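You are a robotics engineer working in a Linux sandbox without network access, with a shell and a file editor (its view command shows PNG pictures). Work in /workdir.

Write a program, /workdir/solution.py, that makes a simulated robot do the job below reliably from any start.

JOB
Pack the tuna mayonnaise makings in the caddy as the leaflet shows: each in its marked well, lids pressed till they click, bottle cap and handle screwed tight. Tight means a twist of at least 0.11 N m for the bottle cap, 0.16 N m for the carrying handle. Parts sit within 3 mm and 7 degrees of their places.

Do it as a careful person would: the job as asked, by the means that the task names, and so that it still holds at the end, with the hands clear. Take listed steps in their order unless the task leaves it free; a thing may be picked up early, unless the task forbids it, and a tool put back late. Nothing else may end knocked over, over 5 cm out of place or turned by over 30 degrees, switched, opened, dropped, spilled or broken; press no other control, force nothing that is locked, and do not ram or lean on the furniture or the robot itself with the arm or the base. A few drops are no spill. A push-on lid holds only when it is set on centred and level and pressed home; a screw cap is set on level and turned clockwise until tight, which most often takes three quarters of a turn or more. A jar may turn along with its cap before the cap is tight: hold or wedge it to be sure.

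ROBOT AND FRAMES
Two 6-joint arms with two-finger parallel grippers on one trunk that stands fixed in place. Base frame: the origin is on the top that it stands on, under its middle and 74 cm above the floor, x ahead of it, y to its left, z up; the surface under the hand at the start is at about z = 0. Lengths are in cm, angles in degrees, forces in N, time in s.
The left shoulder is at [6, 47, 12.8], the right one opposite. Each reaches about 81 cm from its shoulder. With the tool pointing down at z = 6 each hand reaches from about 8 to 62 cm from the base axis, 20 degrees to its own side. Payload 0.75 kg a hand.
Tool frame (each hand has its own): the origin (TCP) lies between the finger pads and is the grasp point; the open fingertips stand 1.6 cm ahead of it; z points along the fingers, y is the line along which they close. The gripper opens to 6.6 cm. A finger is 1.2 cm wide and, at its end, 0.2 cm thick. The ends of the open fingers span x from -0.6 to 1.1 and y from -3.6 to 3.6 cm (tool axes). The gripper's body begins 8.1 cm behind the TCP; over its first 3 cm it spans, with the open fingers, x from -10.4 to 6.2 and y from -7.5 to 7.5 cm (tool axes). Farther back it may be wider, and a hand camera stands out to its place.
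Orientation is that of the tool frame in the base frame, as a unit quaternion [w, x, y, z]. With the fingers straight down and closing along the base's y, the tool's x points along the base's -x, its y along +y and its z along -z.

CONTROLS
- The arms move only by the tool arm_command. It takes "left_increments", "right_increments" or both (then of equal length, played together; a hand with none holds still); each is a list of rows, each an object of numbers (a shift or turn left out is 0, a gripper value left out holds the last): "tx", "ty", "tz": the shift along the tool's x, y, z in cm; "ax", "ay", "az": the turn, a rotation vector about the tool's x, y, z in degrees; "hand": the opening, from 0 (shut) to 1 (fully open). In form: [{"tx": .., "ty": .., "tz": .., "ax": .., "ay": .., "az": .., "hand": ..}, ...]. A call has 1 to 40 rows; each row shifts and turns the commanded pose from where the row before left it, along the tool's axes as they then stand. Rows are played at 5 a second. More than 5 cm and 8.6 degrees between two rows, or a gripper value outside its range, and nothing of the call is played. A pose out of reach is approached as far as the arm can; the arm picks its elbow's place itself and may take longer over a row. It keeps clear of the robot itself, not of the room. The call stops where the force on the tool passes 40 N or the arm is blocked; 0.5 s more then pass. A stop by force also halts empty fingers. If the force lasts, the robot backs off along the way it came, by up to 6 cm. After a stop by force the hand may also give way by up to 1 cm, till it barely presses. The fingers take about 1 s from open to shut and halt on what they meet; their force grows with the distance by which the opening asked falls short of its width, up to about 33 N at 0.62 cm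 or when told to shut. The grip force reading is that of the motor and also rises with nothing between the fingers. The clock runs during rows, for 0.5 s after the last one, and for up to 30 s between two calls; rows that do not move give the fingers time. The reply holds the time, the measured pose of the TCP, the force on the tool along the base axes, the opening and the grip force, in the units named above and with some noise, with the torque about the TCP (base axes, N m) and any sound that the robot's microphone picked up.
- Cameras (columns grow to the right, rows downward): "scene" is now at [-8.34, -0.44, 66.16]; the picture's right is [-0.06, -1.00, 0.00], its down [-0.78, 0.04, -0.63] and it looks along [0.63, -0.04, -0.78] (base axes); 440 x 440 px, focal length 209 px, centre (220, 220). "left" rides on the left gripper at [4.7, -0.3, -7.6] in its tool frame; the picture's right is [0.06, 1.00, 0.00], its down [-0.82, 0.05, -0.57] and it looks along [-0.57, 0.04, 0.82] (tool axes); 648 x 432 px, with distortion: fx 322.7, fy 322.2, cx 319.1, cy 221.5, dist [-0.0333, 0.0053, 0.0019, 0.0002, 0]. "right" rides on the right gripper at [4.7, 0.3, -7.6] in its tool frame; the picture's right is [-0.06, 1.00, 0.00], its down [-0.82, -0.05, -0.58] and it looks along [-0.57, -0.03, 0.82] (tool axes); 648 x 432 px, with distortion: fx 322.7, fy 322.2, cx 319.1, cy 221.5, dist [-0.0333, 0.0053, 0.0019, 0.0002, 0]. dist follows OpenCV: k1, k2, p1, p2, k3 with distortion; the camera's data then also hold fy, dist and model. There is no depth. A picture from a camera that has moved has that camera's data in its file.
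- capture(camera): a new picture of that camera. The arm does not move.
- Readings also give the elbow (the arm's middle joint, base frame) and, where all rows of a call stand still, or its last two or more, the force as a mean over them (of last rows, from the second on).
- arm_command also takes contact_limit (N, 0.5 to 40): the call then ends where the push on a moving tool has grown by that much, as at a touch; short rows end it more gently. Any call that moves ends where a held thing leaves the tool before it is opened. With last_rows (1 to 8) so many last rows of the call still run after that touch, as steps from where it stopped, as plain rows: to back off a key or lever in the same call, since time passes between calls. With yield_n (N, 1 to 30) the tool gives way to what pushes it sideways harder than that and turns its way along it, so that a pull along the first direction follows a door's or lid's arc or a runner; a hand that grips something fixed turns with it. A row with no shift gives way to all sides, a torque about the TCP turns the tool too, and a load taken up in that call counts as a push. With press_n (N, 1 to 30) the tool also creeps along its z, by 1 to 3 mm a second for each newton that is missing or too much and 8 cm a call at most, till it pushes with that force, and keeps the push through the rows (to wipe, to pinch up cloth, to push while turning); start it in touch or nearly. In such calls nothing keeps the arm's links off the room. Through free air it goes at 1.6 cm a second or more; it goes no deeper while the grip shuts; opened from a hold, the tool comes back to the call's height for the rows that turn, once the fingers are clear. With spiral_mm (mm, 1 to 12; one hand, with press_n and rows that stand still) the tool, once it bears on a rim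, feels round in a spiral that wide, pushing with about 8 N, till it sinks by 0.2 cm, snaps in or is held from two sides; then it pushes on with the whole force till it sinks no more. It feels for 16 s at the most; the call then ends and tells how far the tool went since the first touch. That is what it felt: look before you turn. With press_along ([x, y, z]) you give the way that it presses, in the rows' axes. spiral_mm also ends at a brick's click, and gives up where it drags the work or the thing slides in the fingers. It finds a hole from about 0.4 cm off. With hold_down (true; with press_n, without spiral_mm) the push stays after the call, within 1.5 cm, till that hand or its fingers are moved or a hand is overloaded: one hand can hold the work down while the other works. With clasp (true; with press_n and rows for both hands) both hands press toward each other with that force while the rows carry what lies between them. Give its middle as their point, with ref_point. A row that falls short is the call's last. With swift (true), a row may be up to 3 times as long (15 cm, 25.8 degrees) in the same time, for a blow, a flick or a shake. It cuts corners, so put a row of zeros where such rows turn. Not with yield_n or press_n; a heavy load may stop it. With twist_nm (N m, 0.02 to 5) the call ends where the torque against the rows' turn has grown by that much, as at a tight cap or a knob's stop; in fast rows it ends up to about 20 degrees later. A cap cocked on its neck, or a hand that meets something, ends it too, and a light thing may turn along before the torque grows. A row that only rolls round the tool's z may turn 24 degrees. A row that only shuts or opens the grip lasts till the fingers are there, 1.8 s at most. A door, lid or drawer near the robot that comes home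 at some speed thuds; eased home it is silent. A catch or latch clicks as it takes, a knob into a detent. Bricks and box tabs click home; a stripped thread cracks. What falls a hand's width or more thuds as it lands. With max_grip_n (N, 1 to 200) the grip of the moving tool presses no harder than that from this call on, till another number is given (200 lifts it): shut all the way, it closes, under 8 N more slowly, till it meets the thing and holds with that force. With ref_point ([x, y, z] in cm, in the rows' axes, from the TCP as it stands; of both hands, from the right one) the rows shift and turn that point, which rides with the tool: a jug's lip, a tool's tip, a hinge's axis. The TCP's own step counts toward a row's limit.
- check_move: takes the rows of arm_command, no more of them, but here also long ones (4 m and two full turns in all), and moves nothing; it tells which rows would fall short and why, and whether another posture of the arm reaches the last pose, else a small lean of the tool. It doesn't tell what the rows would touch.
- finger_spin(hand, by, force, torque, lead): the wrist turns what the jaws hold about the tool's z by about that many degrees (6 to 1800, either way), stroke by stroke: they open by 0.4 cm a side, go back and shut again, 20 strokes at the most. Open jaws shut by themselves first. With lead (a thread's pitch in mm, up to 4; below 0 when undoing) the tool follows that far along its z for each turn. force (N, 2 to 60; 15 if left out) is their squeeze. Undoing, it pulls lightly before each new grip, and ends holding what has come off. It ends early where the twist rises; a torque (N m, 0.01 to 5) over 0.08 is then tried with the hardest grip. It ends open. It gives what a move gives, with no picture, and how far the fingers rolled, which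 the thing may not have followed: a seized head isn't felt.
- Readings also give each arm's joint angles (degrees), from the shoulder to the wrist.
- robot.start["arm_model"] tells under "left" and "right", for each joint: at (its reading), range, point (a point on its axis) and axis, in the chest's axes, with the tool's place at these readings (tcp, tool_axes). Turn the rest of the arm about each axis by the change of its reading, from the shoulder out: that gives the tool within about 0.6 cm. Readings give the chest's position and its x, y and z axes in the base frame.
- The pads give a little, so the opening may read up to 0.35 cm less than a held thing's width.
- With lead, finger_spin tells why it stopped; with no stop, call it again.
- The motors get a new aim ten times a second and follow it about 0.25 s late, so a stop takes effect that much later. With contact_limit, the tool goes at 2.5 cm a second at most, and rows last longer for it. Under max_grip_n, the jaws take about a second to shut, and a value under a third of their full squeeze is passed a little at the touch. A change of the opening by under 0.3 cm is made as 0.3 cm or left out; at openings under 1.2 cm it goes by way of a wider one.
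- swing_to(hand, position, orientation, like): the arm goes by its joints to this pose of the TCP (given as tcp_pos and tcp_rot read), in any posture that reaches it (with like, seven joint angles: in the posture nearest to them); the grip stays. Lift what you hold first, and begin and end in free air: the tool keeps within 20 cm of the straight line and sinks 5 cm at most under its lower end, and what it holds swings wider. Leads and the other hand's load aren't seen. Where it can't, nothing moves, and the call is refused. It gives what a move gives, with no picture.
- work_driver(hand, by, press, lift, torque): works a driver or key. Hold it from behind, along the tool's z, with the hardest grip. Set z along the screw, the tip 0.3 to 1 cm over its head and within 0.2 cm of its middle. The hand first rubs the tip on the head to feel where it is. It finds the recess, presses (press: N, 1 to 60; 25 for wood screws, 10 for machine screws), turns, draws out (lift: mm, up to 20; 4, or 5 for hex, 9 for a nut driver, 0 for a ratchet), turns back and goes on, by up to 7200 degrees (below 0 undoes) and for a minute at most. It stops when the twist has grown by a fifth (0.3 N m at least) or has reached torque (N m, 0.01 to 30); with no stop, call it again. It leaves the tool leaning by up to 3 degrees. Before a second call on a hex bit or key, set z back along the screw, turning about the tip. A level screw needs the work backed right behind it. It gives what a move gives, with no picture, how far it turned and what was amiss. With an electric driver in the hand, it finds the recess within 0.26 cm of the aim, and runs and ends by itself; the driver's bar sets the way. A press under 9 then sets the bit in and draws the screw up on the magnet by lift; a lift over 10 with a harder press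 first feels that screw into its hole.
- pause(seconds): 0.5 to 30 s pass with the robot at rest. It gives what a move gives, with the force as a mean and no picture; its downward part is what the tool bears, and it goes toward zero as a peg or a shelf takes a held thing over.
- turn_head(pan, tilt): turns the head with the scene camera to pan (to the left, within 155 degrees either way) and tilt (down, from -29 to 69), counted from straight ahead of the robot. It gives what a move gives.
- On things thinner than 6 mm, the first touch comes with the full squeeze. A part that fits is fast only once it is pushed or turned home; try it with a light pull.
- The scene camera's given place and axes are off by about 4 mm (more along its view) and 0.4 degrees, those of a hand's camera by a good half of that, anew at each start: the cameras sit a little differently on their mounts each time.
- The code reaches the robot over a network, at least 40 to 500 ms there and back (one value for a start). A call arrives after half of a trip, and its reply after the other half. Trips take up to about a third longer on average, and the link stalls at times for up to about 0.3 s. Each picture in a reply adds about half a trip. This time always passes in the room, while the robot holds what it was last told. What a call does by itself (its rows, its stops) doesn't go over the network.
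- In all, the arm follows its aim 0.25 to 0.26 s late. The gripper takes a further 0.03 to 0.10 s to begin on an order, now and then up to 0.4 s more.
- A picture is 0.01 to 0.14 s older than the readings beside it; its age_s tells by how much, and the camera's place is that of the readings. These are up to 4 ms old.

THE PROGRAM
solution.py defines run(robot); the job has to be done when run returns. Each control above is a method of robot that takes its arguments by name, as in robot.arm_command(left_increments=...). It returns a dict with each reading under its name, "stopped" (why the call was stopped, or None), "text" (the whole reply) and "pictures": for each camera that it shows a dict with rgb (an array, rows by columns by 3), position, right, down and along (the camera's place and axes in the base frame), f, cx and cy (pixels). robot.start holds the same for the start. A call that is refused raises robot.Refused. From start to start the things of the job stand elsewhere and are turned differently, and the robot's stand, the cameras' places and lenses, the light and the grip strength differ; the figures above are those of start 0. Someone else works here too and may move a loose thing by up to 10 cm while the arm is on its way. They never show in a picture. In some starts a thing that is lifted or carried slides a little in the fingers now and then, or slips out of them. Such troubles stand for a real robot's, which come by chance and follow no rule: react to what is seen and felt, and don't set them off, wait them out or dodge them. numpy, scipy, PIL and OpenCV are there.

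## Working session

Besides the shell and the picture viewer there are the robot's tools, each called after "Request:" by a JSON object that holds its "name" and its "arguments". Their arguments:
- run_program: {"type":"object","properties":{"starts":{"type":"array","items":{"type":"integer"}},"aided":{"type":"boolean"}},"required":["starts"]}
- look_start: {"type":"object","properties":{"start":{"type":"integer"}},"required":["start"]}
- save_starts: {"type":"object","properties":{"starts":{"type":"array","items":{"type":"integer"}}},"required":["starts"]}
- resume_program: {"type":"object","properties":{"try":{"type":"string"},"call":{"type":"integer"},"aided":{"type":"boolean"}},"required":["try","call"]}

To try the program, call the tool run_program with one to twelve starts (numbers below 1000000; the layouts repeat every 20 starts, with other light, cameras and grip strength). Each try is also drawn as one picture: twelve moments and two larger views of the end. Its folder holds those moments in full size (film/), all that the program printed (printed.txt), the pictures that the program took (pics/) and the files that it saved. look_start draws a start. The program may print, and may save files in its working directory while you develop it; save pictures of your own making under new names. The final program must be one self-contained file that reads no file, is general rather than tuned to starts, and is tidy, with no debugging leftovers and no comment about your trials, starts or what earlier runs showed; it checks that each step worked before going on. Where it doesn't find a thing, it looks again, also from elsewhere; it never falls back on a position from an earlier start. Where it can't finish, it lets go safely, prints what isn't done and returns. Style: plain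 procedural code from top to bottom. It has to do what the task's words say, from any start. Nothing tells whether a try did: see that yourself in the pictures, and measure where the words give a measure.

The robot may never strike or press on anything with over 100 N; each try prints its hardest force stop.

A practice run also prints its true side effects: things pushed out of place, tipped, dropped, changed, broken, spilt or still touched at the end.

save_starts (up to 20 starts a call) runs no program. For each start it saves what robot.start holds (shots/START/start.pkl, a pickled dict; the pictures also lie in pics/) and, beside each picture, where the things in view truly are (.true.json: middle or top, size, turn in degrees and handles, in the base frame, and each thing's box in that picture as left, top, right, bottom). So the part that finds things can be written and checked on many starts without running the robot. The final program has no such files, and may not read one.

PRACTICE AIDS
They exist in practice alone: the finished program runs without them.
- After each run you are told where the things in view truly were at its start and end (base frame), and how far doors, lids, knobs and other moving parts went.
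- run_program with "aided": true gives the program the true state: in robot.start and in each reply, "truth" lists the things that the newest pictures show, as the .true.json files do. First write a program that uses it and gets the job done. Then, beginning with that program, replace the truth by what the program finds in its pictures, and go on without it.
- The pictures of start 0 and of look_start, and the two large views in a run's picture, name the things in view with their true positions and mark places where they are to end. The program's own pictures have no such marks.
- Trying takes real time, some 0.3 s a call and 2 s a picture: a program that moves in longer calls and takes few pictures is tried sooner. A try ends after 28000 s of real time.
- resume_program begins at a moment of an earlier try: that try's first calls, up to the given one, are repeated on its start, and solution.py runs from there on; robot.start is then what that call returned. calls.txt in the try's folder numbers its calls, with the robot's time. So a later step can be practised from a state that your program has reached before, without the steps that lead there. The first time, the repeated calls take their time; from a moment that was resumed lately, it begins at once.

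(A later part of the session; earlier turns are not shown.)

Request:
{"name": "run_program", "arguments": {"starts": [152,153,154,155,156,157,158,159,160,161,162,163]}}

```text
start 152: the program ran to its end; ended at 1091 s after 603 calls; force stops 0; side effects: none; picture: runs/042_start152/film.png
truly, at the start (base frame, cm): red tomato pot middle [32.0, 16.0, 3.6], turned -90.0 degrees; yellow tuna pot middle [40.2, -22.3, 3.6], turned 23.0 degrees; green cucumber pot middle [32.7, 29.1, 3.6], turned -176.0 degrees; purple olive pot middle [29.3, -27.3, 3.6], turned -58.0 degrees; blue mayonnaise pot middle [40.0, 16.0, 3.6], turned -90.0 degrees; lemon juice bottle middle [44.4, 32.2, 5.5], turned 131.0 degrees; pot lid middle [51.4, -34.2, 1.7], turned -4.0 degrees; pot lid middle [28.0, -35.8, 1.8], turned 96.0 degrees; pot lid middle [52.5, 31.5, 1.4], turned 99.0 degrees; pot lid middle [48.2, 3.6, 1.8], turned 66.0 degrees; pot lid middle [48.3, -19.5, 1.8], turned -175.0 degrees; bottle cap middle [42.7, -40.8, 2.1], turned 162.0 degrees; carrying handle middle [47.7, -5.0, 2.4], turned -116.0 degrees; wooden caddy middle [31.8, -3.0, 3.4], turned -90.0 degrees; makings board middle [36.0, -3.0, 1.4], turned -90.0 degrees; caddy leaflet middle [63.0, -3.0, 13.3], turned -90.0 degrees
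truly, at the end (base frame, cm): red tomato pot middle [27.7, 5.2, 4.8], turned -99.0 degrees; yellow tuna pot middle [27.7, -3.3, 4.8], turned 35.0 degrees; green cucumber pot middle [27.7, -11.7, 4.8], turned 138.0 degrees; purple olive pot middle [38.0, 5.2, 4.8], turned -39.0 degrees; blue mayonnaise pot middle [37.9, -3.3, 4.8], turned -110.0 degrees; lemon juice bottle middle [37.9, -11.7, 6.7], turned 178.0 degrees; pot lid middle [27.7, 5.2, 7.0], turned 58.0 degrees; pot lid middle [37.9, -3.3, 7.0], turned 115.0 degrees; pot lid middle [38.0, 5.2, 7.0], turned 73.0 degrees; pot lid middle [27.7, -3.3, 7.0], turned 45.0 degrees; pot lid middle [27.7, -11.7, 7.0], turned -145.0 degrees; bottle cap middle [37.9, -11.7, 10.5], turned -155.0 degrees; carrying handle middle [32.8, -7.5, 10.9], turned -15.0 degrees; small orange t-shirt middle [17.2, 71.8, 3.2], its own corners (two of the hem, then the upper outer ends) [[25.1, 72.3, 0.1], [17.9, 71.5, 0.1], [12.2, 81.7, 0.1], [22.6, 64.1, 0.1]], the middle of its top edge [8.8, 74.1, 0.5], 20% lying open; wooden caddy middle [32.0, -3.2, 3.4], turned -90.0 degrees
Setback: the tuna is not where it was.
The caddy is packed.

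start 153: the program ran to its end; ended at 1059 s after 564 calls; force stops 0; side effects: none; picture: runs/042_start153/film.png
truly, at the start (base frame, cm): red tomato pot middle [28.8, 15.5, 3.6], turned 72.0 degrees; yellow tuna pot middle [22.8, -32.5, 3.6], turned -70.0 degrees; green cucumber pot middle [48.2, 34.1, 3.6], turned -37.0 degrees; purple olive pot middle [22.5, -24.3, 3.6], turned 32.0 degrees; blue mayonnaise pot middle [45.6, 4.5, 3.6], turned 6.0 degrees; lemon juice bottle middle [39.5, 20.4, 5.5], turned -110.0 degrees; pot lid middle [33.9, -23.5, 1.8], turned -165.0 degrees; pot lid middle [48.6, -35.8, 1.8], turned -109.0 degrees; pot lid middle [55.6, 25.9, 0.6], turned 100.0 degrees; pot lid middle [46.8, 24.8, 1.8], turned 89.0 degrees; pot lid middle [47.7, -19.3, 1.8], turned 105.0 degrees; bottle cap middle [33.1, -37.8, 2.1], turned -53.0 degrees; carrying handle middle [47.8, -6.8, 2.5], turned -63.0 degrees; wooden caddy middle [31.8, -3.0, 3.4], turned -90.0 degrees; makings board middle [36.0, -3.0, 1.4], turned -90.0 degrees; caddy leaflet middle [63.0, -3.0, 13.3], turned -90.0 degrees
truly, at the end (base frame, cm): red tomato pot middle [27.6, 5.5, 4.8], turned 62.0 degrees; yellow tuna pot middle [27.4, -3.0, 4.8], turned -41.0 degrees; green cucumber pot middle [27.4, -11.6, 4.8], turned -88.0 degrees; purple olive pot middle [37.7, 5.3, 4.8], turned 42.0 degrees; blue mayonnaise pot middle [37.7, -3.1, 4.8], turned -27.0 degrees; lemon juice bottle middle [37.6, -11.7, 6.7], turned 86.0 degrees; pot lid middle [27.4, -11.6, 7.0], turned -146.0 degrees; pot lid middle [27.6, 5.5, 7.0], turned -10.0 degrees; pot lid middle [27.4, -3.0, 7.0], turned 49.0 degrees; pot lid middle [37.7, 5.3, 7.0], turned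 36.0 degrees; pot lid middle [37.7, -3.1, 7.0], turned 134.0 degrees; bottle cap middle [37.6, -11.7, 10.5], turned -27.0 degrees; carrying handle middle [32.5, -7.4, 10.9], turned 107.0 degrees; small orange t-shirt middle [17.2, 71.8, 3.2], its own corners (two of the hem, then the upper outer ends) [[25.1, 72.3, 0.1], [17.9, 71.5, 0.1], [12.2, 81.7, 0.1], [22.6, 64.1, 0.1]], the middle of its top edge [8.8, 74.1, 0.5], 20% lying open; wooden caddy middle [31.7, -3.1, 3.4], turned -91.0 degrees
The caddy is packed.

start 154: the program ran to its end; ended at 1046 s after 552 calls; force stops 0; side effects: none; picture: runs/042_start154/film.png
truly, at the start (base frame, cm): red tomato pot middle [28.7, 20.8, 3.6], turned 151.0 degrees; yellow tuna pot middle [23.0, -27.6, 3.6], turned 14.0 degrees; green cucumber pot middle [33.8, 32.5, 3.6], turned 27.0 degrees; purple olive pot middle [44.4, -39.9, 3.6], turned -105.0 degrees; blue mayonnaise pot middle [40.3, 17.5, 3.6], turned 138.0 degrees; lemon juice bottle middle [57.7, 28.2, 2.1], turned 94.0 degrees; pot lid middle [50.8, -30.1, 1.8], turned -20.0 degrees; pot lid middle [31.5, -20.8, 1.8], turned -19.0 degrees; pot lid middle [40.0, 25.0, 1.8], turned -90.0 degrees; pot lid middle [46.1, -5.2, 1.8], turned 170.0 degrees; pot lid middle [47.8, -22.0, 1.8], turned -90.0 degrees; bottle cap middle [35.6, -35.4, 2.1], turned 120.0 degrees; carrying handle middle [48.8, 7.1, 2.5], turned 18.0 degrees; wooden caddy middle [31.7, -3.0, 3.4], turned -90.0 degrees; makings board middle [36.0, -3.0, 1.4], turned -90.0 degrees; caddy leaflet middle [63.0, -3.0, 13.3], turned -90.0 degrees
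truly, at the end (base frame, cm): red tomato pot middle [27.5, 5.5, 4.8], turned 142.0 degrees; yellow tuna pot middle [27.4, -3.0, 4.8], turned 24.0 degrees; green cucumber pot middle [27.2, -11.4, 4.8], turned -12.0 degrees; purple olive pot middle [37.8, 5.4, 4.8], turned -56.0 degrees; blue mayonnaise pot middle [37.5, -3.2, 4.8], turned 118.0 degrees; lemon juice bottle middle [37.5, -11.6, 6.7], turned -91.0 degrees; pot lid middle [27.5, 5.5, 7.0], turned 20.0 degrees; pot lid middle [37.5, -3.2, 7.0], turned -40.0 degrees; pot lid middle [37.8, 5.4, 7.0], turned -108.0 degrees; pot lid middle [27.4, -3.0, 7.0], turned 69.0 degrees; pot lid middle [27.2, -11.4, 7.0], turned -61.0 degrees; bottle cap middle [37.5, -11.6, 10.5], turned 151.0 degrees; carrying handle middle [32.4, -7.3, 10.9], turned 31.0 degrees; small orange t-shirt middle [17.2, 71.8, 3.2], its own corners (two of the hem, then the upper outer ends) [[25.1, 72.3, 0.1], [17.9, 71.5, 0.1], [12.3, 81.7, 0.1], [22.7, 64.1, 0.1]], the middle of its top edge [8.8, 74.1, 0.5], 20% lying open
Setback: the right hand does not see the bottle in the left one.
The caddy is packed.

start 155: the program ran to its end; ended at 1053 s after 528 calls; force stops 0; side effects: none; picture: runs/042_start155/film.png
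truly, at the start (base frame, cm): red tomato pot middle [37.0, 34.9, 3.6], turned 6.0 degrees; yellow tuna pot middle [24.0, -30.4, 3.6], turned -172.0 degrees; green cucumber pot middle [31.8, 18.4, 3.6], turned -73.0 degrees; purple olive pot middle [26.7, -21.4, 3.6], turned -132.0 degrees; blue mayonnaise pot middle [47.3, 2.2, 3.6], turned 74.0 degrees; lemon juice bottle middle [50.1, 31.8, 5.5], turned -139.0 degrees; pot lid middle [35.5, -21.2, 1.8], turned 124.0 degrees; pot lid middle [30.0, -40.7, 1.8], turned -63.0 degrees; pot lid middle [40.0, 25.0, 1.8], turned -90.0 degrees; pot lid middle [43.8, 15.1, 1.8], turned 159.0 degrees; pot lid middle [48.1, -24.6, 1.8], turned 56.0 degrees; bottle cap middle [31.9, -31.8, 2.1], turned 95.0 degrees; carrying handle middle [47.2, -10.0, 7.7], turned -90.0 degrees; wooden caddy middle [31.7, -3.0, 3.4], turned -90.0 degrees; makings board middle [36.0, -3.0, 1.4], turned -90.0 degrees; caddy leaflet middle [63.0, -3.0, 13.3], turned -90.0 degrees
truly, at the end (base frame, cm): red tomato pot middle [27.8, 5.6, 4.8], turned -34.0 degrees; yellow tuna pot middle [27.6, -2.9, 4.8], turned -151.0 degrees; green cucumber pot middle [27.5, -11.5, 4.8], turned -69.0 degrees; purple olive pot middle [37.9, 5.4, 4.8], turned -121.0 degrees; blue mayonnaise pot middle [37.9, -3.1, 4.8], turned 63.0 degrees; lemon juice bottle middle [37.8, -11.7, 6.7], turned -92.0 degrees; pot lid middle [27.5, -11.5, 7.0], turned 114.0 degrees; pot lid middle [37.9, -3.1, 7.0], turned -32.0 degrees; pot lid middle [37.9, 5.4, 7.0], turned -110.0 degrees; pot lid middle [27.8, 5.6, 7.0], turned 170.0 degrees; pot lid middle [27.6, -2.9, 7.0], turned 69.0 degrees; bottle cap middle [37.8, -11.7, 10.5], turned 120.0 degrees; carrying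 handle middle [32.7, -7.3, 10.9], turned -69.0 degrees; small orange t-shirt middle [17.2, 71.8, 3.2], its own corners (two of the hem, then the upper outer ends) [[25.1, 72.3, 0.1], [17.9, 71.5, 0.1], [12.3, 81.7, 0.1], [22.7, 64.1, 0.1]], the middle of its top edge [8.8, 74.1, 0.5], 20% lying open
Setback: the left hand was stopped in row 5 (left hand): the held thing left the tool; the commanded pose is now the measured one.
The caddy is packed.

start 156: the program ran to its end; ended at 1247 s after 590 calls; force stops 0; side effects: none; picture: runs/042_start156/film.png
truly, at the start (base frame, cm): red tomato pot middle [29.5, 16.9, 3.6], turned -145.0 degrees; yellow tuna pot middle [29.4, -22.9, 3.6], turned 64.0 degrees; green cucumber pot middle [31.6, 30.4, 3.6], turned 129.0 degrees; purple olive pot middle [39.8, -30.3, 3.6], turned -1.0 degrees; blue mayonnaise pot middle [47.8, 2.5, 3.6], turned 166.0 degrees; lemon juice bottle middle [53.9, 26.6, 4.3], turned -176.0 degrees; pot lid middle [47.4, -39.4, 1.8], turned -94.0 degrees; pot lid middle [47.3, -30.0, 1.8], turned -8.0 degrees; pot lid middle [41.7, 24.7, 1.8], turned -109.0 degrees; pot lid middle [41.7, 14.8, 1.8], turned -179.0 degrees; pot lid middle [38.9, -39.2, 1.8], turned -47.0 degrees; bottle cap middle [46.8, -17.1, 2.1], turned 10.0 degrees; carrying handle middle [50.1, 12.2, 2.3], turned -27.0 degrees; wooden caddy middle [31.7, -3.0, 3.4], turned -90.0 degrees; makings board middle [36.0, -3.0, 1.4], turned -90.0 degrees; caddy leaflet middle [63.0, -3.0, 13.3], turned -90.0 degrees
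truly, at the end (base frame, cm): red tomato pot middle [27.5, 5.4, 4.8], turned -156.0 degrees; yellow tuna pot middle [27.4, -3.2, 4.8], turned 75.0 degrees; green cucumber pot middle [27.4, -11.5, 4.8], turned 87.0 degrees; purple olive pot middle [37.7, 5.3, 4.8], turned 28.0 degrees; blue mayonnaise pot middle [37.6, -3.3, 4.8], turned 153.0 degrees; lemon juice bottle middle [37.5, -11.8, 6.7], turned 87.0 degrees; pot lid middle [27.4, -11.5, 7.0], turned -43.0 degrees; pot lid middle [37.6, -3.3, 7.0], turned 28.0 degrees; pot lid middle [37.7, 5.3, 7.0], turned -129.0 degrees; pot lid middle [27.5, 5.4, 7.0], turned -170.0 degrees; pot lid middle [27.4, -3.2, 7.0], turned 12.0 degrees; bottle cap middle [37.5, -11.8, 10.5], turned 17.0 degrees; carrying handle middle [32.5, -7.4, 10.9], turned 110.0 degrees; small orange t-shirt middle [17.2, 71.8, 3.2], its own corners (two of the hem, then the upper outer ends) [[25.1, 72.3, 0.1], [17.9, 71.5, 0.1], [12.3, 81.7, 0.1], [22.7, 64.1, 0.1]], the middle of its top edge [8.8, 74.1, 0.5], 20% lying open; wooden caddy middle [31.7, -3.2, 3.4], turned -91.0 degrees
The caddy is packed.

start 157: the program ran to its end; ended at 1080 s after 529 calls; force stops 0; side effects: none; picture: runs/042_start157/film.png
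truly, at the start (base frame, cm): red tomato pot middle [46.1, 28.3, 3.6], turned -121.0 degrees; yellow tuna pot middle [25.3, -38.1, 3.6], turned -161.0 degrees; green cucumber pot middle [28.2, 10.1, 3.6], turned 85.0 degrees; purple olive pot middle [22.5, -26.0, 3.6], turned 60.0 degrees; blue mayonnaise pot middle [47.2, 17.6, 3.6], turned -94.0 degrees; lemon juice bottle middle [47.8, -6.4, 5.5], turned -100.0 degrees; pot lid middle [40.0, -27.0, 1.8], turned -90.0 degrees; pot lid middle [40.8, -39.2, 1.8], turned 93.0 degrees; pot lid middle [37.1, 21.8, 1.8], turned 101.0 degrees; pot lid middle [47.8, 8.5, 1.8], turned -91.0 degrees; pot lid middle [47.8, -27.0, 1.8], turned -90.0 degrees; bottle cap middle [30.8, -25.1, 2.1], turned 57.0 degrees; carrying handle middle [38.8, 12.1, 2.5], turned -11.0 degrees; wooden caddy middle [31.8, -8.0, 3.4], turned -90.0 degrees; makings board middle [36.0, -8.0, 1.4], turned -90.0 degrees; caddy leaflet middle [63.0, -8.0, 13.3], turned -90.0 degrees
truly, at the end (base frame, cm): red tomato pot middle [27.6, 0.5, 4.8], turned -152.0 degrees; yellow tuna pot middle [27.6, -8.0, 4.8], turned -121.0 degrees; green cucumber pot middle [27.5, -16.7, 4.8], turned 63.0 degrees; purple olive pot middle [37.7, 0.5, 4.8], turned 70.0 degrees; blue mayonnaise pot middle [37.8, -8.1, 4.8], turned -116.0 degrees; lemon juice bottle middle [37.8, -16.6, 6.7], turned 177.0 degrees; pot lid middle [27.6, 0.5, 7.0], turned -71.0 degrees; pot lid middle [27.5, -16.7, 7.0], turned 141.0 degrees; pot lid middle [37.7, 0.5, 7.0], turned 82.0 degrees; pot lid middle [27.6, -8.0, 7.0], turned -123.0 degrees; pot lid middle [37.8, -8.1, 7.0], turned -137.0 degrees; bottle cap middle [37.8, -16.6, 10.5], turned 19.0 degrees; carrying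 handle middle [32.7, -12.3, 10.9], turned 111.0 degrees; small orange t-shirt middle [17.2, 66.8, 3.2], its own corners (two of the hem, then the upper outer ends) [[25.1, 67.3, 0.1], [17.9, 66.5, 0.1], [12.2, 76.7, 0.1], [22.7, 59.1, 0.1]], the middle of its top edge [8.8, 69.1, 0.5], 20% lying open; wooden caddy middle [31.8, -8.1, 3.4], turned -90.0 degrees; makings board middle [36.0, -8.0, 1.4], turned -90.0 degrees
The caddy is packed.

start 158: the program ran to its end; ended at 1085 s after 551 calls; force stops 0; side effects: none; picture: runs/042_start158/film.png
truly, at the start (base frame, cm): red tomato pot middle [29.0, 14.7, 3.6], turned -145.0 degrees; yellow tuna pot middle [22.8, -29.4, 3.6], turned -48.0 degrees; green cucumber pot middle [32.5, 22.7, 3.6], turned -69.0 degrees; purple olive pot middle [24.3, -21.3, 3.6], turned -41.0 degrees; blue mayonnaise pot middle [40.3, 17.5, 3.6], turned 71.0 degrees; lemon juice bottle middle [37.6, 31.3, 5.5], turned -89.0 degrees; pot lid middle [47.9, -38.5, 1.8], turned -60.0 degrees; pot lid middle [48.0, -13.3, 1.8], turned 170.0 degrees; pot lid middle [45.5, 27.7, 1.8], turned 22.0 degrees; pot lid middle [46.0, 7.0, 1.8], turned 86.0 degrees; pot lid middle [35.3, -36.9, 1.8], turned 159.0 degrees; bottle cap middle [43.2, -30.9, 2.1], turned 172.0 degrees; carrying handle middle [46.4, -1.0, 2.5], turned -119.0 degrees; wooden caddy middle [31.7, -3.0, 3.4], turned -90.0 degrees; makings board middle [36.0, -3.0, 1.4], turned -90.0 degrees; caddy leaflet middle [63.0, -3.0, 13.3], turned -90.0 degrees
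truly, at the end (base frame, cm): red tomato pot middle [27.6, 5.5, 4.8], turned -146.0 degrees; yellow tuna pot middle [27.6, -3.1, 4.8], turned -39.0 degrees; green cucumber pot middle [27.6, -11.5, 4.8], turned -100.0 degrees; purple olive pot middle [37.8, 5.4, 4.8], turned -32.0 degrees; blue mayonnaise pot middle [37.7, -3.2, 4.8], turned 51.0 degrees; lemon juice bottle middle [37.7, -11.6, 6.7], turned 88.0 degrees; pot lid middle [27.6, -11.5, 7.0], turned -11.0 degrees; pot lid middle [37.7, -3.2, 7.0], turned 150.0 degrees; pot lid middle [37.8, 5.4, 7.0], turned -9.0 degrees; pot lid middle [27.6, -3.1, 7.0], turned 31.0 degrees; pot lid middle [27.6, 5.5, 7.0], turned -151.0 degrees; bottle cap middle [37.7, -11.6, 10.5], turned -158.0 degrees; carrying handle middle [32.6, -7.3, 10.9], turned 115.0 degrees; small orange t-shirt middle [17.2, 71.8, 3.2], its own corners (two of the hem, then the upper outer ends) [[25.1, 72.3, 0.1], [17.9, 71.5, 0.1], [12.3, 81.7, 0.1], [22.7, 64.1, 0.1]], the middle of its top edge [8.8, 74.1, 0.5], 20% lying open; wooden caddy middle [31.8, -3.1, 3.4], turned -90.0 degrees
The caddy is packed.

start 159: the program ran to its end; ended at 1395 s after 664 calls; force stops 0; side effects: none; picture: runs/042_start159/film.png
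truly, at the start (base frame, cm): red tomato pot middle [44.7, 28.6, 3.6], turned -32.0 degrees; yellow tuna pot middle [22.0, -27.0, 3.6], turned 125.0 degrees; green cucumber pot middle [29.4, 26.4, 3.6], turned 67.0 degrees; purple olive pot middle [26.6, -43.3, 3.6], turned 157.0 degrees; blue mayonnaise pot middle [45.9, 10.5, 3.6], turned -71.0 degrees; lemon juice bottle middle [55.2, 25.9, 4.3], turned 94.0 degrees; pot lid middle [40.9, -34.2, 1.8], turned 95.0 degrees; pot lid middle [48.8, -43.6, 1.8], turned 97.0 degrees; pot lid middle [46.9, 18.0, 1.8], turned -88.0 degrees; pot lid middle [48.1, 0.7, 1.8], turned 66.0 degrees; pot lid middle [36.2, -43.3, 1.8], turned 78.0 degrees; bottle cap middle [29.3, -34.0, 2.1], turned -162.0 degrees; carrying handle middle [48.2, -9.7, 2.4], turned -42.0 degrees; wooden caddy middle [31.8, -8.0, 3.4], turned -90.0 degrees; makings board middle [36.0, -8.0, 1.4], turned -90.0 degrees; caddy leaflet middle [63.3, -9.5, 13.3], turned -90.0 degrees
truly, at the end (base frame, cm): red tomato pot middle [27.8, 0.2, 4.8], turned -76.0 degrees; yellow tuna pot middle [27.5, -8.2, 4.8], turned 135.0 degrees; green cucumber pot middle [27.3, -16.9, 4.8], turned -97.0 degrees; purple olive pot middle [38.0, -0.1, 4.8], turned -154.0 degrees; blue mayonnaise pot middle [37.8, -8.6, 4.8], turned -92.0 degrees; lemon juice bottle middle [37.6, -17.1, 6.7], turned 87.0 degrees; pot lid middle [27.3, -16.9, 7.0], turned 137.0 degrees; pot lid middle [27.8, 0.2, 7.0], turned 156.0 degrees; pot lid middle [38.0, -0.1, 7.0], turned -110.0 degrees; pot lid middle [27.5, -8.2, 7.0], turned 28.0 degrees; pot lid middle [37.8, -8.6, 7.0], turned 117.0 degrees; bottle cap middle [37.6, -17.1, 10.5], turned -153.0 degrees; carrying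 handle middle [32.5, -12.7, 10.9], turned 152.0 degrees; small orange t-shirt middle [17.2, 66.8, 3.2], its own corners (two of the hem, then the upper outer ends) [[25.1, 67.3, 0.1], [17.9, 66.5, 0.1], [12.2, 76.7, 0.1], [22.7, 59.1, 0.1]], the middle of its top edge [8.8, 69.1, 0.5], 20% lying open; wooden caddy middle [31.8, -8.4, 3.4], turned -91.0 degrees; makings board middle [36.1, -7.9, 1.4], turned -90.0 degrees
Setback: the left hand was stopped in row 5 (left hand): the held thing left the tool; the commanded pose is now the measured one.
Setback: the right hand was stopped in row 6 (right hand): the held thing left the tool; the commanded pose is now the measured one.
Setback: the handle is not where it was.
The caddy is packed.

start 160: the program ran to its end; ended at 1121 s after 573 calls; force stops 0; side effects: none; picture: runs/042_start160/film.png
truly, at the start (base frame, cm): red tomato pot middle [32.0, 16.0, 3.6], turned -90.0 degrees; yellow tuna pot middle [30.6, -39.3, 3.6], turned -165.0 degrees; green cucumber pot middle [35.1, 32.9, 3.6], turned 34.0 degrees; purple olive pot middle [29.5, -24.5, 3.6], turned 103.0 degrees; blue mayonnaise pot middle [40.0, 16.0, 3.6], turned -90.0 degrees; lemon juice bottle middle [58.0, 31.2, 2.1], turned -55.0 degrees; pot lid middle [40.0, -22.0, 1.8], turned -90.0 degrees; pot lid middle [41.9, -37.6, 1.8], turned 66.0 degrees; pot lid middle [44.3, 26.6, 1.8], turned 176.0 degrees; pot lid middle [48.2, 11.1, 1.8], turned -132.0 degrees; pot lid middle [42.2, -29.2, 1.8], turned -180.0 degrees; bottle cap middle [46.7, -17.8, 2.1], turned 120.0 degrees; carrying handle middle [47.8, -8.0, 2.3], turned -60.0 degrees; wooden caddy middle [31.7, -3.0, 3.4], turned -90.0 degrees; makings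 board middle [36.0, -3.0, 1.4], turned -90.0 degrees; caddy leaflet middle [63.0, -3.0, 13.3], turned -90.0 degrees
truly, at the end (base frame, cm): red tomato pot middle [27.6, 5.3, 4.8], turned -103.0 degrees; yellow tuna pot middle [27.6, -3.0, 4.8], turned -125.0 degrees; green cucumber pot middle [27.7, -11.5, 4.8], turned -6.0 degrees; purple olive pot middle [37.8, 5.5, 4.8], turned 122.0 degrees; blue mayonnaise pot middle [37.8, -3.1, 4.8], turned -112.0 degrees; lemon juice bottle middle [37.8, -11.6, 6.7], turned -92.0 degrees; pot lid middle [37.8, -3.1, 7.0], turned -94.0 degrees; pot lid middle [27.6, 5.3, 7.0], turned 117.0 degrees; pot lid middle [27.6, -3.0, 7.0], turned 136.0 degrees; pot lid middle [37.8, 5.5, 7.0], turned -90.0 degrees; pot lid middle [27.7, -11.5, 7.0], turned -179.0 degrees; bottle cap middle [37.8, -11.6, 10.5], turned 138.0 degrees; carrying handle middle [32.7, -7.3, 10.9], turned 149.0 degrees; small orange t-shirt middle [17.2, 71.8, 3.2], its own corners (two of the hem, then the upper outer ends) [[25.1, 72.3, 0.1], [17.9, 71.5, 0.1], [12.3, 81.7, 0.1], [22.7, 64.1, 0.1]], the middle of its top edge [8.8, 74.1, 0.5], 20% lying open; wooden caddy middle [31.9, -3.1, 3.4], turned -90.0 degrees
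Setback: the fingers did not shut on the handle as they should.
The caddy is packed.

start 161: the program ran to its end; ended at 1276 s after 588 calls; force stops 0; side effects: none; picture: runs/042_start161/film.png
truly, at the start (base frame, cm): red tomato pot middle [35.8, 34.0, 3.6], turned 33.0 degrees; yellow tuna pot middle [23.6, -21.8, 3.6], turned -69.0 degrees; green cucumber pot middle [49.4, 34.0, 3.6], turned -107.0 degrees; purple olive pot middle [29.8, -37.2, 3.6], turned -177.0 degrees; blue mayonnaise pot middle [38.4, 14.5, 3.6], turned -161.0 degrees; lemon juice bottle middle [54.2, 26.6, 4.3], turned 103.0 degrees; pot lid middle [48.8, -32.1, 1.8], turned 156.0 degrees; pot lid middle [38.8, -38.3, 1.8], turned 8.0 degrees; pot lid middle [42.2, 25.5, 1.8], turned -153.0 degrees; pot lid middle [47.9, 11.1, 1.8], turned 8.0 degrees; pot lid middle [36.4, -29.9, 1.8], turned -93.0 degrees; bottle cap middle [32.4, -21.4, 2.1], turned -26.0 degrees; carrying handle middle [47.4, 1.7, 2.4], turned -106.0 degrees; wooden caddy middle [31.7, -3.0, 3.4], turned -90.0 degrees; makings board middle [36.0, -3.0, 1.4], turned -90.0 degrees; caddy leaflet middle [63.0, -3.0, 13.3], turned -90.0 degrees
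truly, at the end (base frame, cm): red tomato pot middle [27.7, 5.4, 4.8], turned -8.0 degrees; yellow tuna pot middle [27.7, -3.0, 4.8], turned -70.0 degrees; green cucumber pot middle [27.6, -11.6, 4.8], turned -157.0 degrees; purple olive pot middle [37.9, 5.3, 4.8], turned -8.0 degrees; blue mayonnaise pot middle [37.9, -3.0, 4.8], turned -176.0 degrees; lemon juice bottle middle [37.9, -11.6, 6.7], turned -2.0 degrees; pot lid middle [37.9, -3.0, 7.0], turned -175.0 degrees; pot lid middle [27.7, -3.0, 7.0], turned 48.0 degrees; pot lid middle [27.7, 5.4, 7.0], turned 176.0 degrees; pot lid middle [37.9, 5.3, 7.0], turned 97.0 degrees; pot lid middle [27.6, -11.6, 7.0], turned -64.0 degrees; bottle cap middle [37.9, -11.6, 10.5], turned 25.0 degrees; carrying handle middle [32.8, -7.3, 10.9], turned 59.0 degrees; small orange t-shirt middle [17.2, 71.8, 3.2], its own corners (two of the hem, then the upper outer ends) [[25.1, 72.3, 0.1], [17.9, 71.5, 0.1], [12.3, 81.7, 0.1], [22.7, 64.1, 0.1]], the middle of its top edge [8.8, 74.1, 0.5], 20% lying open; wooden caddy middle [31.9, -3.0, 3.4], turned -90.0 degrees
Setback: the cucumber is not where it was.
Setback: the left hand was stopped in row 17 (left hand): the held thing left the tool; the commanded pose is now the measured one.
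The caddy is packed.

start 162: the program ran to its end; ended at 1305 s after 612 calls; force stops 0; side effects: none; picture: runs/042_start162/film.png
truly, at the start (base frame, cm): red tomato pot middle [32.4, 14.6, 3.6], turned 8.0 degrees; yellow tuna pot middle [45.4, -25.6, 3.6], turned -40.0 degrees; green cucumber pot middle [38.7, 33.4, 3.6], turned -77.0 degrees; purple olive pot middle [48.3, -38.3, 3.6], turned 129.0 degrees; blue mayonnaise pot middle [46.9, 13.0, 3.6], turned 162.0 degrees; lemon juice bottle middle [46.3, 28.5, 5.5], turned 168.0 degrees; pot lid middle [22.5, -33.9, 1.8], turned -95.0 degrees; pot lid middle [34.6, -30.6, 1.8], turned -161.0 degrees; pot lid middle [34.4, 22.7, 1.8], turned -179.0 degrees; pot lid middle [46.7, 1.5, 1.8], turned 127.0 degrees; pot lid middle [22.1, -20.9, 1.8], turned 115.0 degrees; bottle cap middle [30.8, -38.3, 2.1], turned -138.0 degrees; carrying handle middle [47.8, 20.3, 2.4], turned -92.0 degrees; wooden caddy middle [31.7, -3.0, 3.4], turned -90.0 degrees; makings board middle [36.0, -3.0, 1.4], turned -90.0 degrees; caddy leaflet middle [63.0, -3.0, 13.3], turned -90.0 degrees
truly, at the end (base frame, cm): red tomato pot middle [27.5, 5.4, 4.8], turned 0.0 degrees; yellow tuna pot middle [27.6, -3.0, 4.8], turned -11.0 degrees; green cucumber pot middle [27.6, -11.5, 4.8], turned -128.0 degrees; purple olive pot middle [37.8, 5.5, 4.8], turned 178.0 degrees; blue mayonnaise pot middle [37.8, -3.0, 4.8], turned 141.0 degrees; lemon juice bottle middle [37.8, -11.6, 6.7], turned -2.0 degrees; pot lid middle [37.8, -3.0, 7.0], turned -85.0 degrees; pot lid middle [27.6, -11.5, 7.0], turned -132.0 degrees; pot lid middle [37.8, 5.5, 7.0], turned 168.0 degrees; pot lid middle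 [27.6, -3.0, 7.0], turned 106.0 degrees; pot lid middle [27.5, 5.4, 7.0], turned 127.0 degrees; bottle cap middle [37.8, -11.6, 10.5], turned -111.0 degrees; carrying handle middle [32.6, -7.3, 10.9], turned 55.0 degrees; small orange t-shirt middle [17.2, 71.8, 3.2], its own corners (two of the hem, then the upper outer ends) [[25.1, 72.3, 0.1], [17.9, 71.5, 0.1], [12.3, 81.7, 0.1], [22.7, 64.1, 0.1]], the middle of its top edge [8.8, 74.1, 0.5], 20% lying open; wooden caddy middle [31.8, -3.0, 3.4], turned -90.0 degrees
Setback: no hand can get at the handle.
The caddy is packed.

start 163: the program ran to its end; ended at 2408 s after 958 calls; force stops 0; side effects: caddy tuna on the floor; picture: runs/042_start163/film.png
truly, at the start (base frame, cm): red tomato pot middle [32.0, 16.0, 3.6], turned -90.0 degrees; yellow tuna pot middle [28.0, -21.3, 3.6], turned 0.0 degrees; green cucumber pot middle [37.5, 33.7, 3.6], turned 63.0 degrees; purple olive pot middle [32.5, -39.5, 3.6], turned -148.0 degrees; blue mayonnaise pot middle [48.9, 31.2, 3.6], turned -92.0 degrees; lemon juice bottle middle [46.7, 3.6, 5.5], turned -61.0 degrees; pot lid middle [40.0, -22.0, 1.8], turned -90.0 degrees; pot lid middle [42.3, -37.4, 1.8], turned -113.0 degrees; pot lid middle [34.9, 23.7, 1.8], turned 159.0 degrees; pot lid middle [53.3, 23.0, 1.2], turned 99.0 degrees; pot lid middle [33.7, -30.8, 1.8], turned 1.0 degrees; bottle cap middle [49.0, -39.7, 2.1], turned -178.0 degrees; carrying handle middle [46.0, -8.8, 2.5], turned 8.0 degrees; wooden caddy middle [31.7, -3.0, 3.4], turned -90.0 degrees; makings board middle [36.0, -3.0, 1.4], turned -90.0 degrees; caddy leaflet middle [62.6, -5.8, 13.3], turned -91.0 degrees
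truly, at the end (base frame, cm): red tomato pot middle [32.0, 16.0, 3.6], turned -90.0 degrees; green cucumber pot middle [27.5, -11.6, 4.8], turned 26.0 degrees; purple olive pot middle [37.8, 5.5, 4.8], turned -155.0 degrees; blue mayonnaise pot middle [37.8, -3.0, 4.8], turned -126.0 degrees; lemon juice bottle middle [46.7, 3.6, 5.5], turned -61.0 degrees; pot lid middle [40.0, -22.0, 1.8], turned -90.0 degrees; pot lid middle [42.3, -37.4, 1.8], turned -113.0 degrees; pot lid middle [34.9, 23.7, 1.8], turned 159.0 degrees; pot lid middle [53.3, 23.0, 1.2], turned 99.0 degrees; pot lid middle [34.0, -31.0, 1.8], turned 2.0 degrees; bottle cap middle [49.0, -39.7, 2.1], turned -178.0 degrees; carrying handle middle [46.0, -8.8, 2.5], turned 8.0 degrees; small orange t-shirt middle [17.2, 71.8, 3.2], its own corners (two of the hem, then the upper outer ends) [[25.1, 72.3, 0.1], [17.9, 71.5, 0.1], [12.3, 81.7, 0.1], [22.7, 64.1, 0.1]], the middle of its top edge [8.8, 74.1, 0.5], 20% lying open
Setback: the right hand was stopped in row 14 (right hand): the held thing left the tool; the commanded pose is now the measured one.
Setback: the cucumber is not where it was.
Setback: the right hand was stopped in row 4 (right hand): the held thing left the tool; the commanded pose is now the measured one.
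Setback: the right hand was stopped in row 10 (right hand): the held thing left the tool; the commanded pose is now the measured one.
Setback: the tuna was not found.
Setback: the tuna was not found.
Setback: the tuna was not found.
Setback: the tuna was not found.
Setback: the tuna was not found.
Setback: the tuna was not found.
Setback: the tuna was not found.
Setback: the tuna was not found.
Not done: the tuna pot in its well, the tomato pot in its well, the lid on the olive pot, the lid on the cucumber pot, the lid on the tomato pot, the lid on the mayonnaise pot, the lid on the tuna pot, the bottle in its well, the cap on the bottle, the handle on its stud.
```

```bash
cd /workdir; cp solution.py clean_042.py.txt; cmp solution.py /tmp/clean_042.py; ls runs/042_start163 runs/042_start163/film; ls runs/042_start163/pics | grep png | sed -n 28,90p | tr '\n' ' '; cat slips.py
```

```text
runs/042_start163:
calls.txt
film
film.png
pics
printed.txt
solution.py

runs/042_start163/film:
00_0s.png
01_47s.png
02_106s.png
03_197s.png
04_319s.png
05_500s.png
06_849s.png
07_1049s.png
08_1297s.png
09_1599s.png
10_1982s.png
11_2408s.png
074_right.png 076_right.png 078_right.png 081_right.png 083_right.png 088_left.png 091_left.png 099_left.png 1002_left.png 1004_left.png 1007_right.png 1009_right.png 1012_left.png 1014_left.png 1016_left.png 1018_left.png 1020_left.png 1022_left.png 1024_left.png 102_left.png 104_left.png 114_left.png 119_right.png 123_right.png 131_right.png 139_right.png 141_right.png 145_left.png 147_left.png 152_right.png 155_right.png 160_right.png 162_right.png 164_right.png 176_right.png 180_left.png 186_left.png 188_left.png 193_left.png 196_left.png 201_left.png 204_left.png 206_left.png 219_left.png 224_right.png 228_right.png 241_right.png 243_right.png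 247_left.png 249_left.png 254_right.png 257_right.png 264_right.png 273_right.png 275_right.png 278_left.png 280_left.png 284_right.png 286_right.png 288_right.png 291_left.png 294_right.png 298_left.png import glob,re,sys
for d in sorted(glob.glob('runs/03[0-9]_start*')+glob.glob('runs/04[0-9]_start*')):
    try: L=open(d+'/log.txt').read().split('\n')
    except: continue
    for i,l in enumerate(L):
        if ('held thing left' in l and 'STOP' in l) or 'has left the fingers' in l:
            prev=[x for x in L[:i] if re.search(r'\] (grip|closed|pick|--) ',x)][-1]
            nxt=[x for x in L[i:] if re.search(r'\] (found|LOSE)',x)][:2]
            print(d[5:],l[:60],'|',prev[:75]); 
            for x in nxt: print('      ',x[:130])
```

View /workdir/runs/042_start163/film.png

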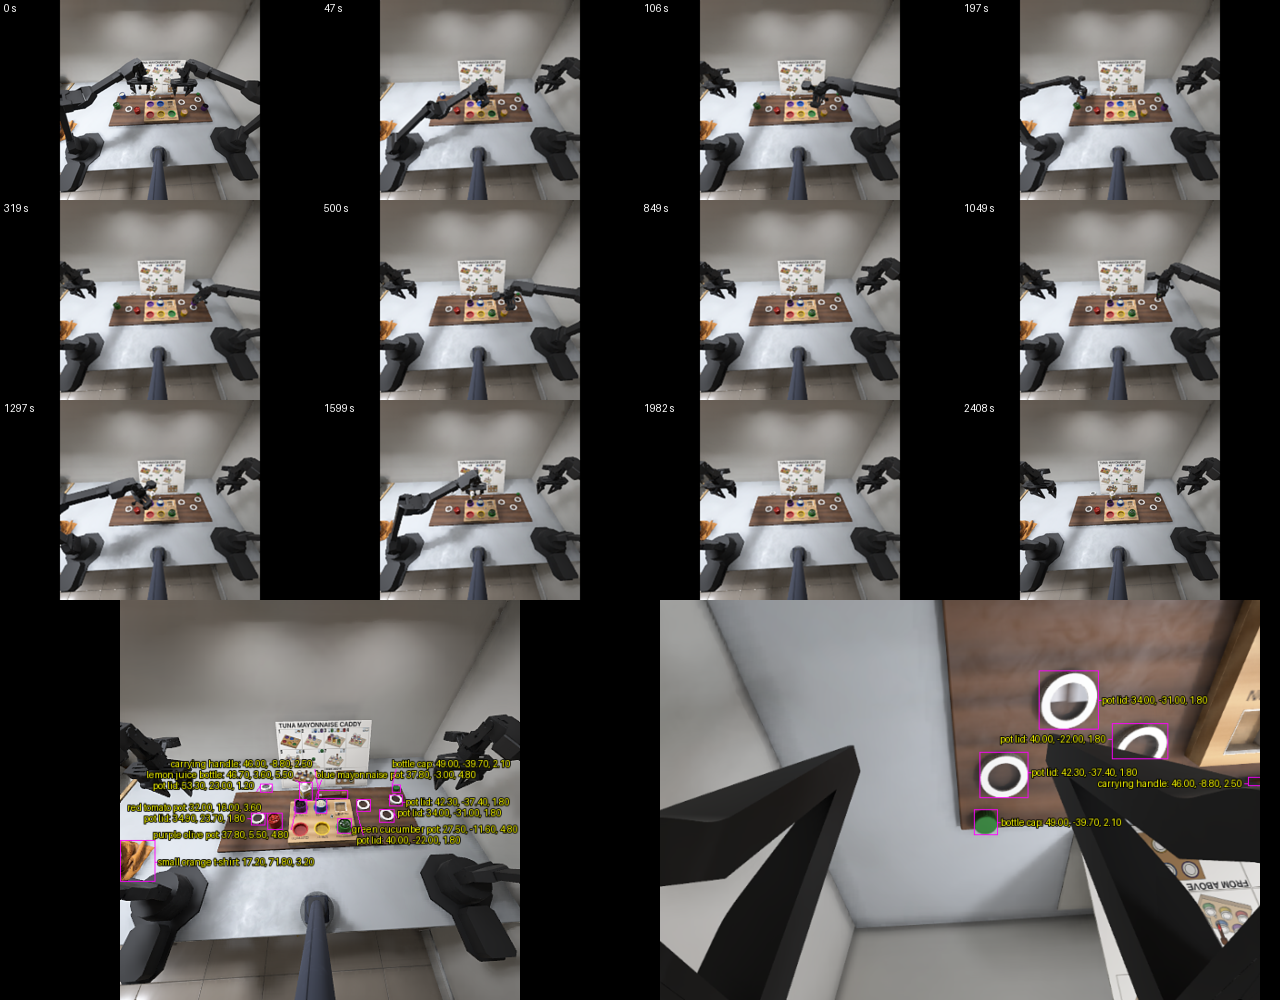

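```bash
cd /workdir && cat mont.py | head -30; P=runs/042_start163/pics; python3 mont.py v/a.png 3 0.62 $P/123_right.png $P/131_right.png $P/139_right.png $P/224_right.png $P/228_right.png $P/241_right.png $P/257_right.png $P/264_right.png $P/273_right.png; python3 slips.py | grep -v "^      " | cut -c1-170; sed -n 195,235p runs/042_start163/calls.txt | tr '\n' ';'
```

```text
import sys, cv2, numpy as np, os
def mont(files, out='v/a.png', cols=3, scale=1.0, rot=True):
    ims=[]
    for f in files:
        im=cv2.imread(f) if isinstance(f,str) else f
        if isinstance(f,str) and rot and 'scene' not in f and 'film' not in f: im=np.ascontiguousarray(im[::-1,::-1])
        if scale!=1: im=cv2.resize(im,None,fx=scale,fy=scale,interpolation=cv2.INTER_CUBIC if scale>1 else cv2.INTER_AREA)
        if isinstance(f,str): cv2.putText(im,os.path.basename(f)[:-4],(5,18),0,0.55,(0,255,255),2)
        ims.append(im)
    H=max(i.shape[0] for i in ims); W=max(i.shape[1] for i in ims)
    rows=(len(ims)+cols-1)//cols
    o=np.zeros((rows*H,min(cols,len(ims))*W,3),np.uint8)
    for k,i in enumerate(ims):
        o[k//cols*H:k//cols*H+i.shape[0],k%cols*W:k%cols*W+i.shape[1]]=i
    cv2.imwrite(out,o)
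if __name__=='__main__':
    mont(sys.argv[4:],sys.argv[1],int(sys.argv[2]),float(sys.argv[3]))
030_start52 [211] STOP arm_command stopped in row 8 (left hand): the hel | [210] grip 66/0.90/0.00 tomato true [31.9, 16.4, 6.0] t1 | err [-0.06  0.07
031_start54 [31] STOP arm_command stopped in row 31 (right hand): the he | [30] -- put_down right
034_start60 [175] STOP arm_command stopped in row 6 (right hand): the he | [174] grip 52/0.68/0.00 tuna true [30.6, -39.4, 6.3] t0 | err [-0.17 -0.06 
034_start61 [204] STOP arm_command stopped in row 6 (left hand): the hel | [203] grip 59/0.83/0.00 tomato true [35.5, 34.0, 6.3] t1 | err [-0.25  0.08
036_start100 [75] STOP arm_command stopped in row 13 (left hand): the hel | [74] grip 61/0.87/0.00 mayonnaise true [39.8, 16.3, 6.0] t1 | err [-0.01  0
036_start108 [104] STOP arm_command stopped in row 4 (right hand): the he | [103] closed 4.58 q [ 47.9  -5.3 133.1 -12.1  67.9 148.2]
036_start108 [501] STOP arm_command stopped in row 1 (left hand): the hel | [500] -- hand_over handle
037_start121 [166] STOP arm_command stopped in row 4 (left hand): the hel | [165] grip 65/0.92/0.00 cucumber true [49.2, 34.1, 6.2] t1 | err [-0.28  0.
037_start125 [348] STOP arm_command stopped in row 16 (right hand): the h | [347] grip 94/0.91/0.00 lid 4 true [50.2, -33.8, 3.8] t1 | err [-0.15 -0.05
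038_start130 [234] STOP arm_command stopped in row 8 (right hand): the he | [233] grip 62/0.82/0.00 tuna true [47.2, -16.5, 5.2] t2 | err [-0.03  0.03 
039_start136 [175] STOP arm_command stopped in row 5 (right hand): the he | [174] grip 61/0.84/0.00 tuna true [29.4, -22.8, 6.5] t0 | err [ 0.05 -0.01 
040_start140 [171] STOP arm_command stopped in row 5 (right hand): the he | [170] closed 4.71 q [ 16.6  -8.8 134.8   2.3  52.9  -1.3]
195 437.1 s arm_command;196 438.0 s arm_command;197 440.7 s arm_command;198 442.8 s arm_command;199 444.5 s pause;200 446.0 s arm_command;201 447.9 s arm_command;202 449.8 s arm_command;203 453.9 s arm_command;204 454.1 s capture;205 458.6 s arm_command;206 458.8 s capture;207 464.2 s arm_command;208 472.8 s arm_command;209 472.9 s capture;210 477.2 s arm_command;211 477.4 s capture;212 493.1 s arm_command;213 494.4 s arm_command;214 500.4 s arm_command;215 500.6 s capture;216 502.1 s arm_command;217 504.1 s arm_command;218 504.2 s capture;219 506.1 s arm_command;220 507.1 s arm_command;221 508.0 s arm_command;222 508.9 s arm_command;223 511.6 s arm_command;224 513.4 s arm_command;225 513.6 s capture;226 517.7 s arm_command;227 519.4 s pause;228 521.1 s arm_command;229 523.1 s arm_command;230 527.7 s arm_command;231 529.6 s arm_command;232 533.7 s arm_command;233 534.0 s capture;234 538.6 s arm_command;235 538.8 s capture;
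```

View /workdir/v/a.png

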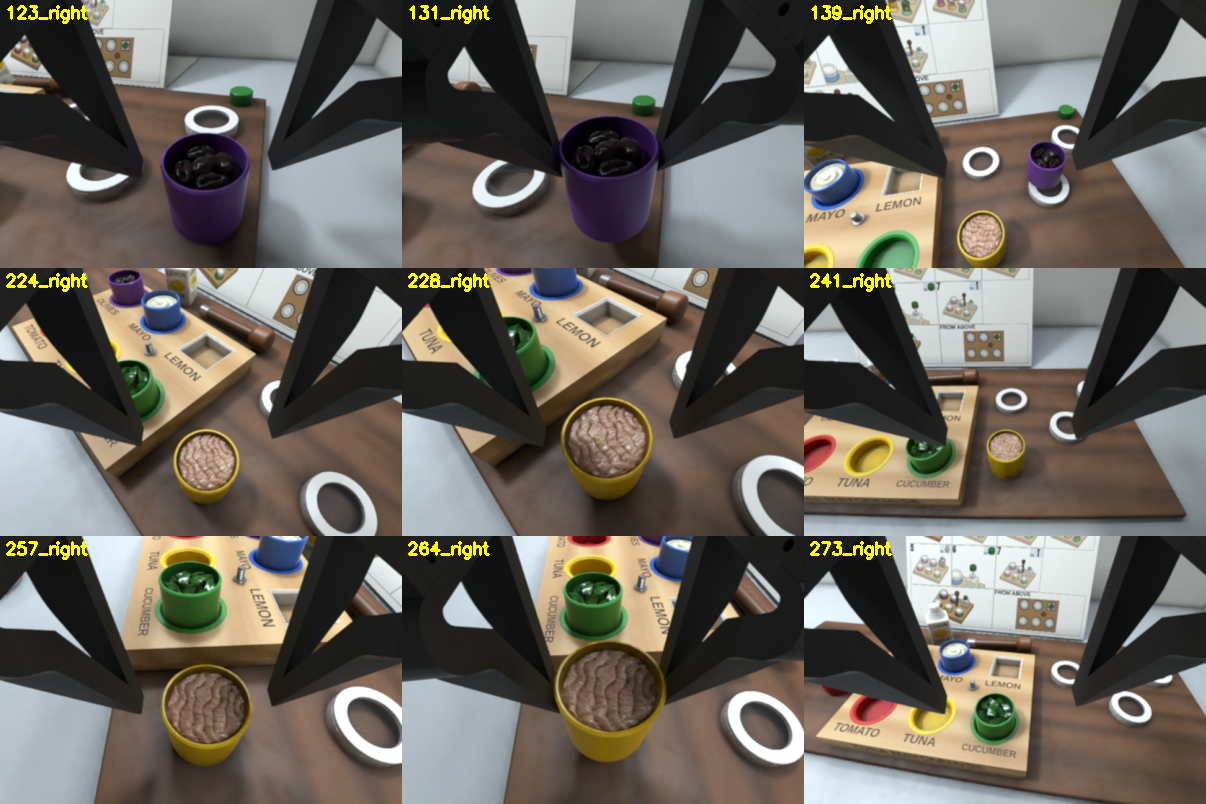

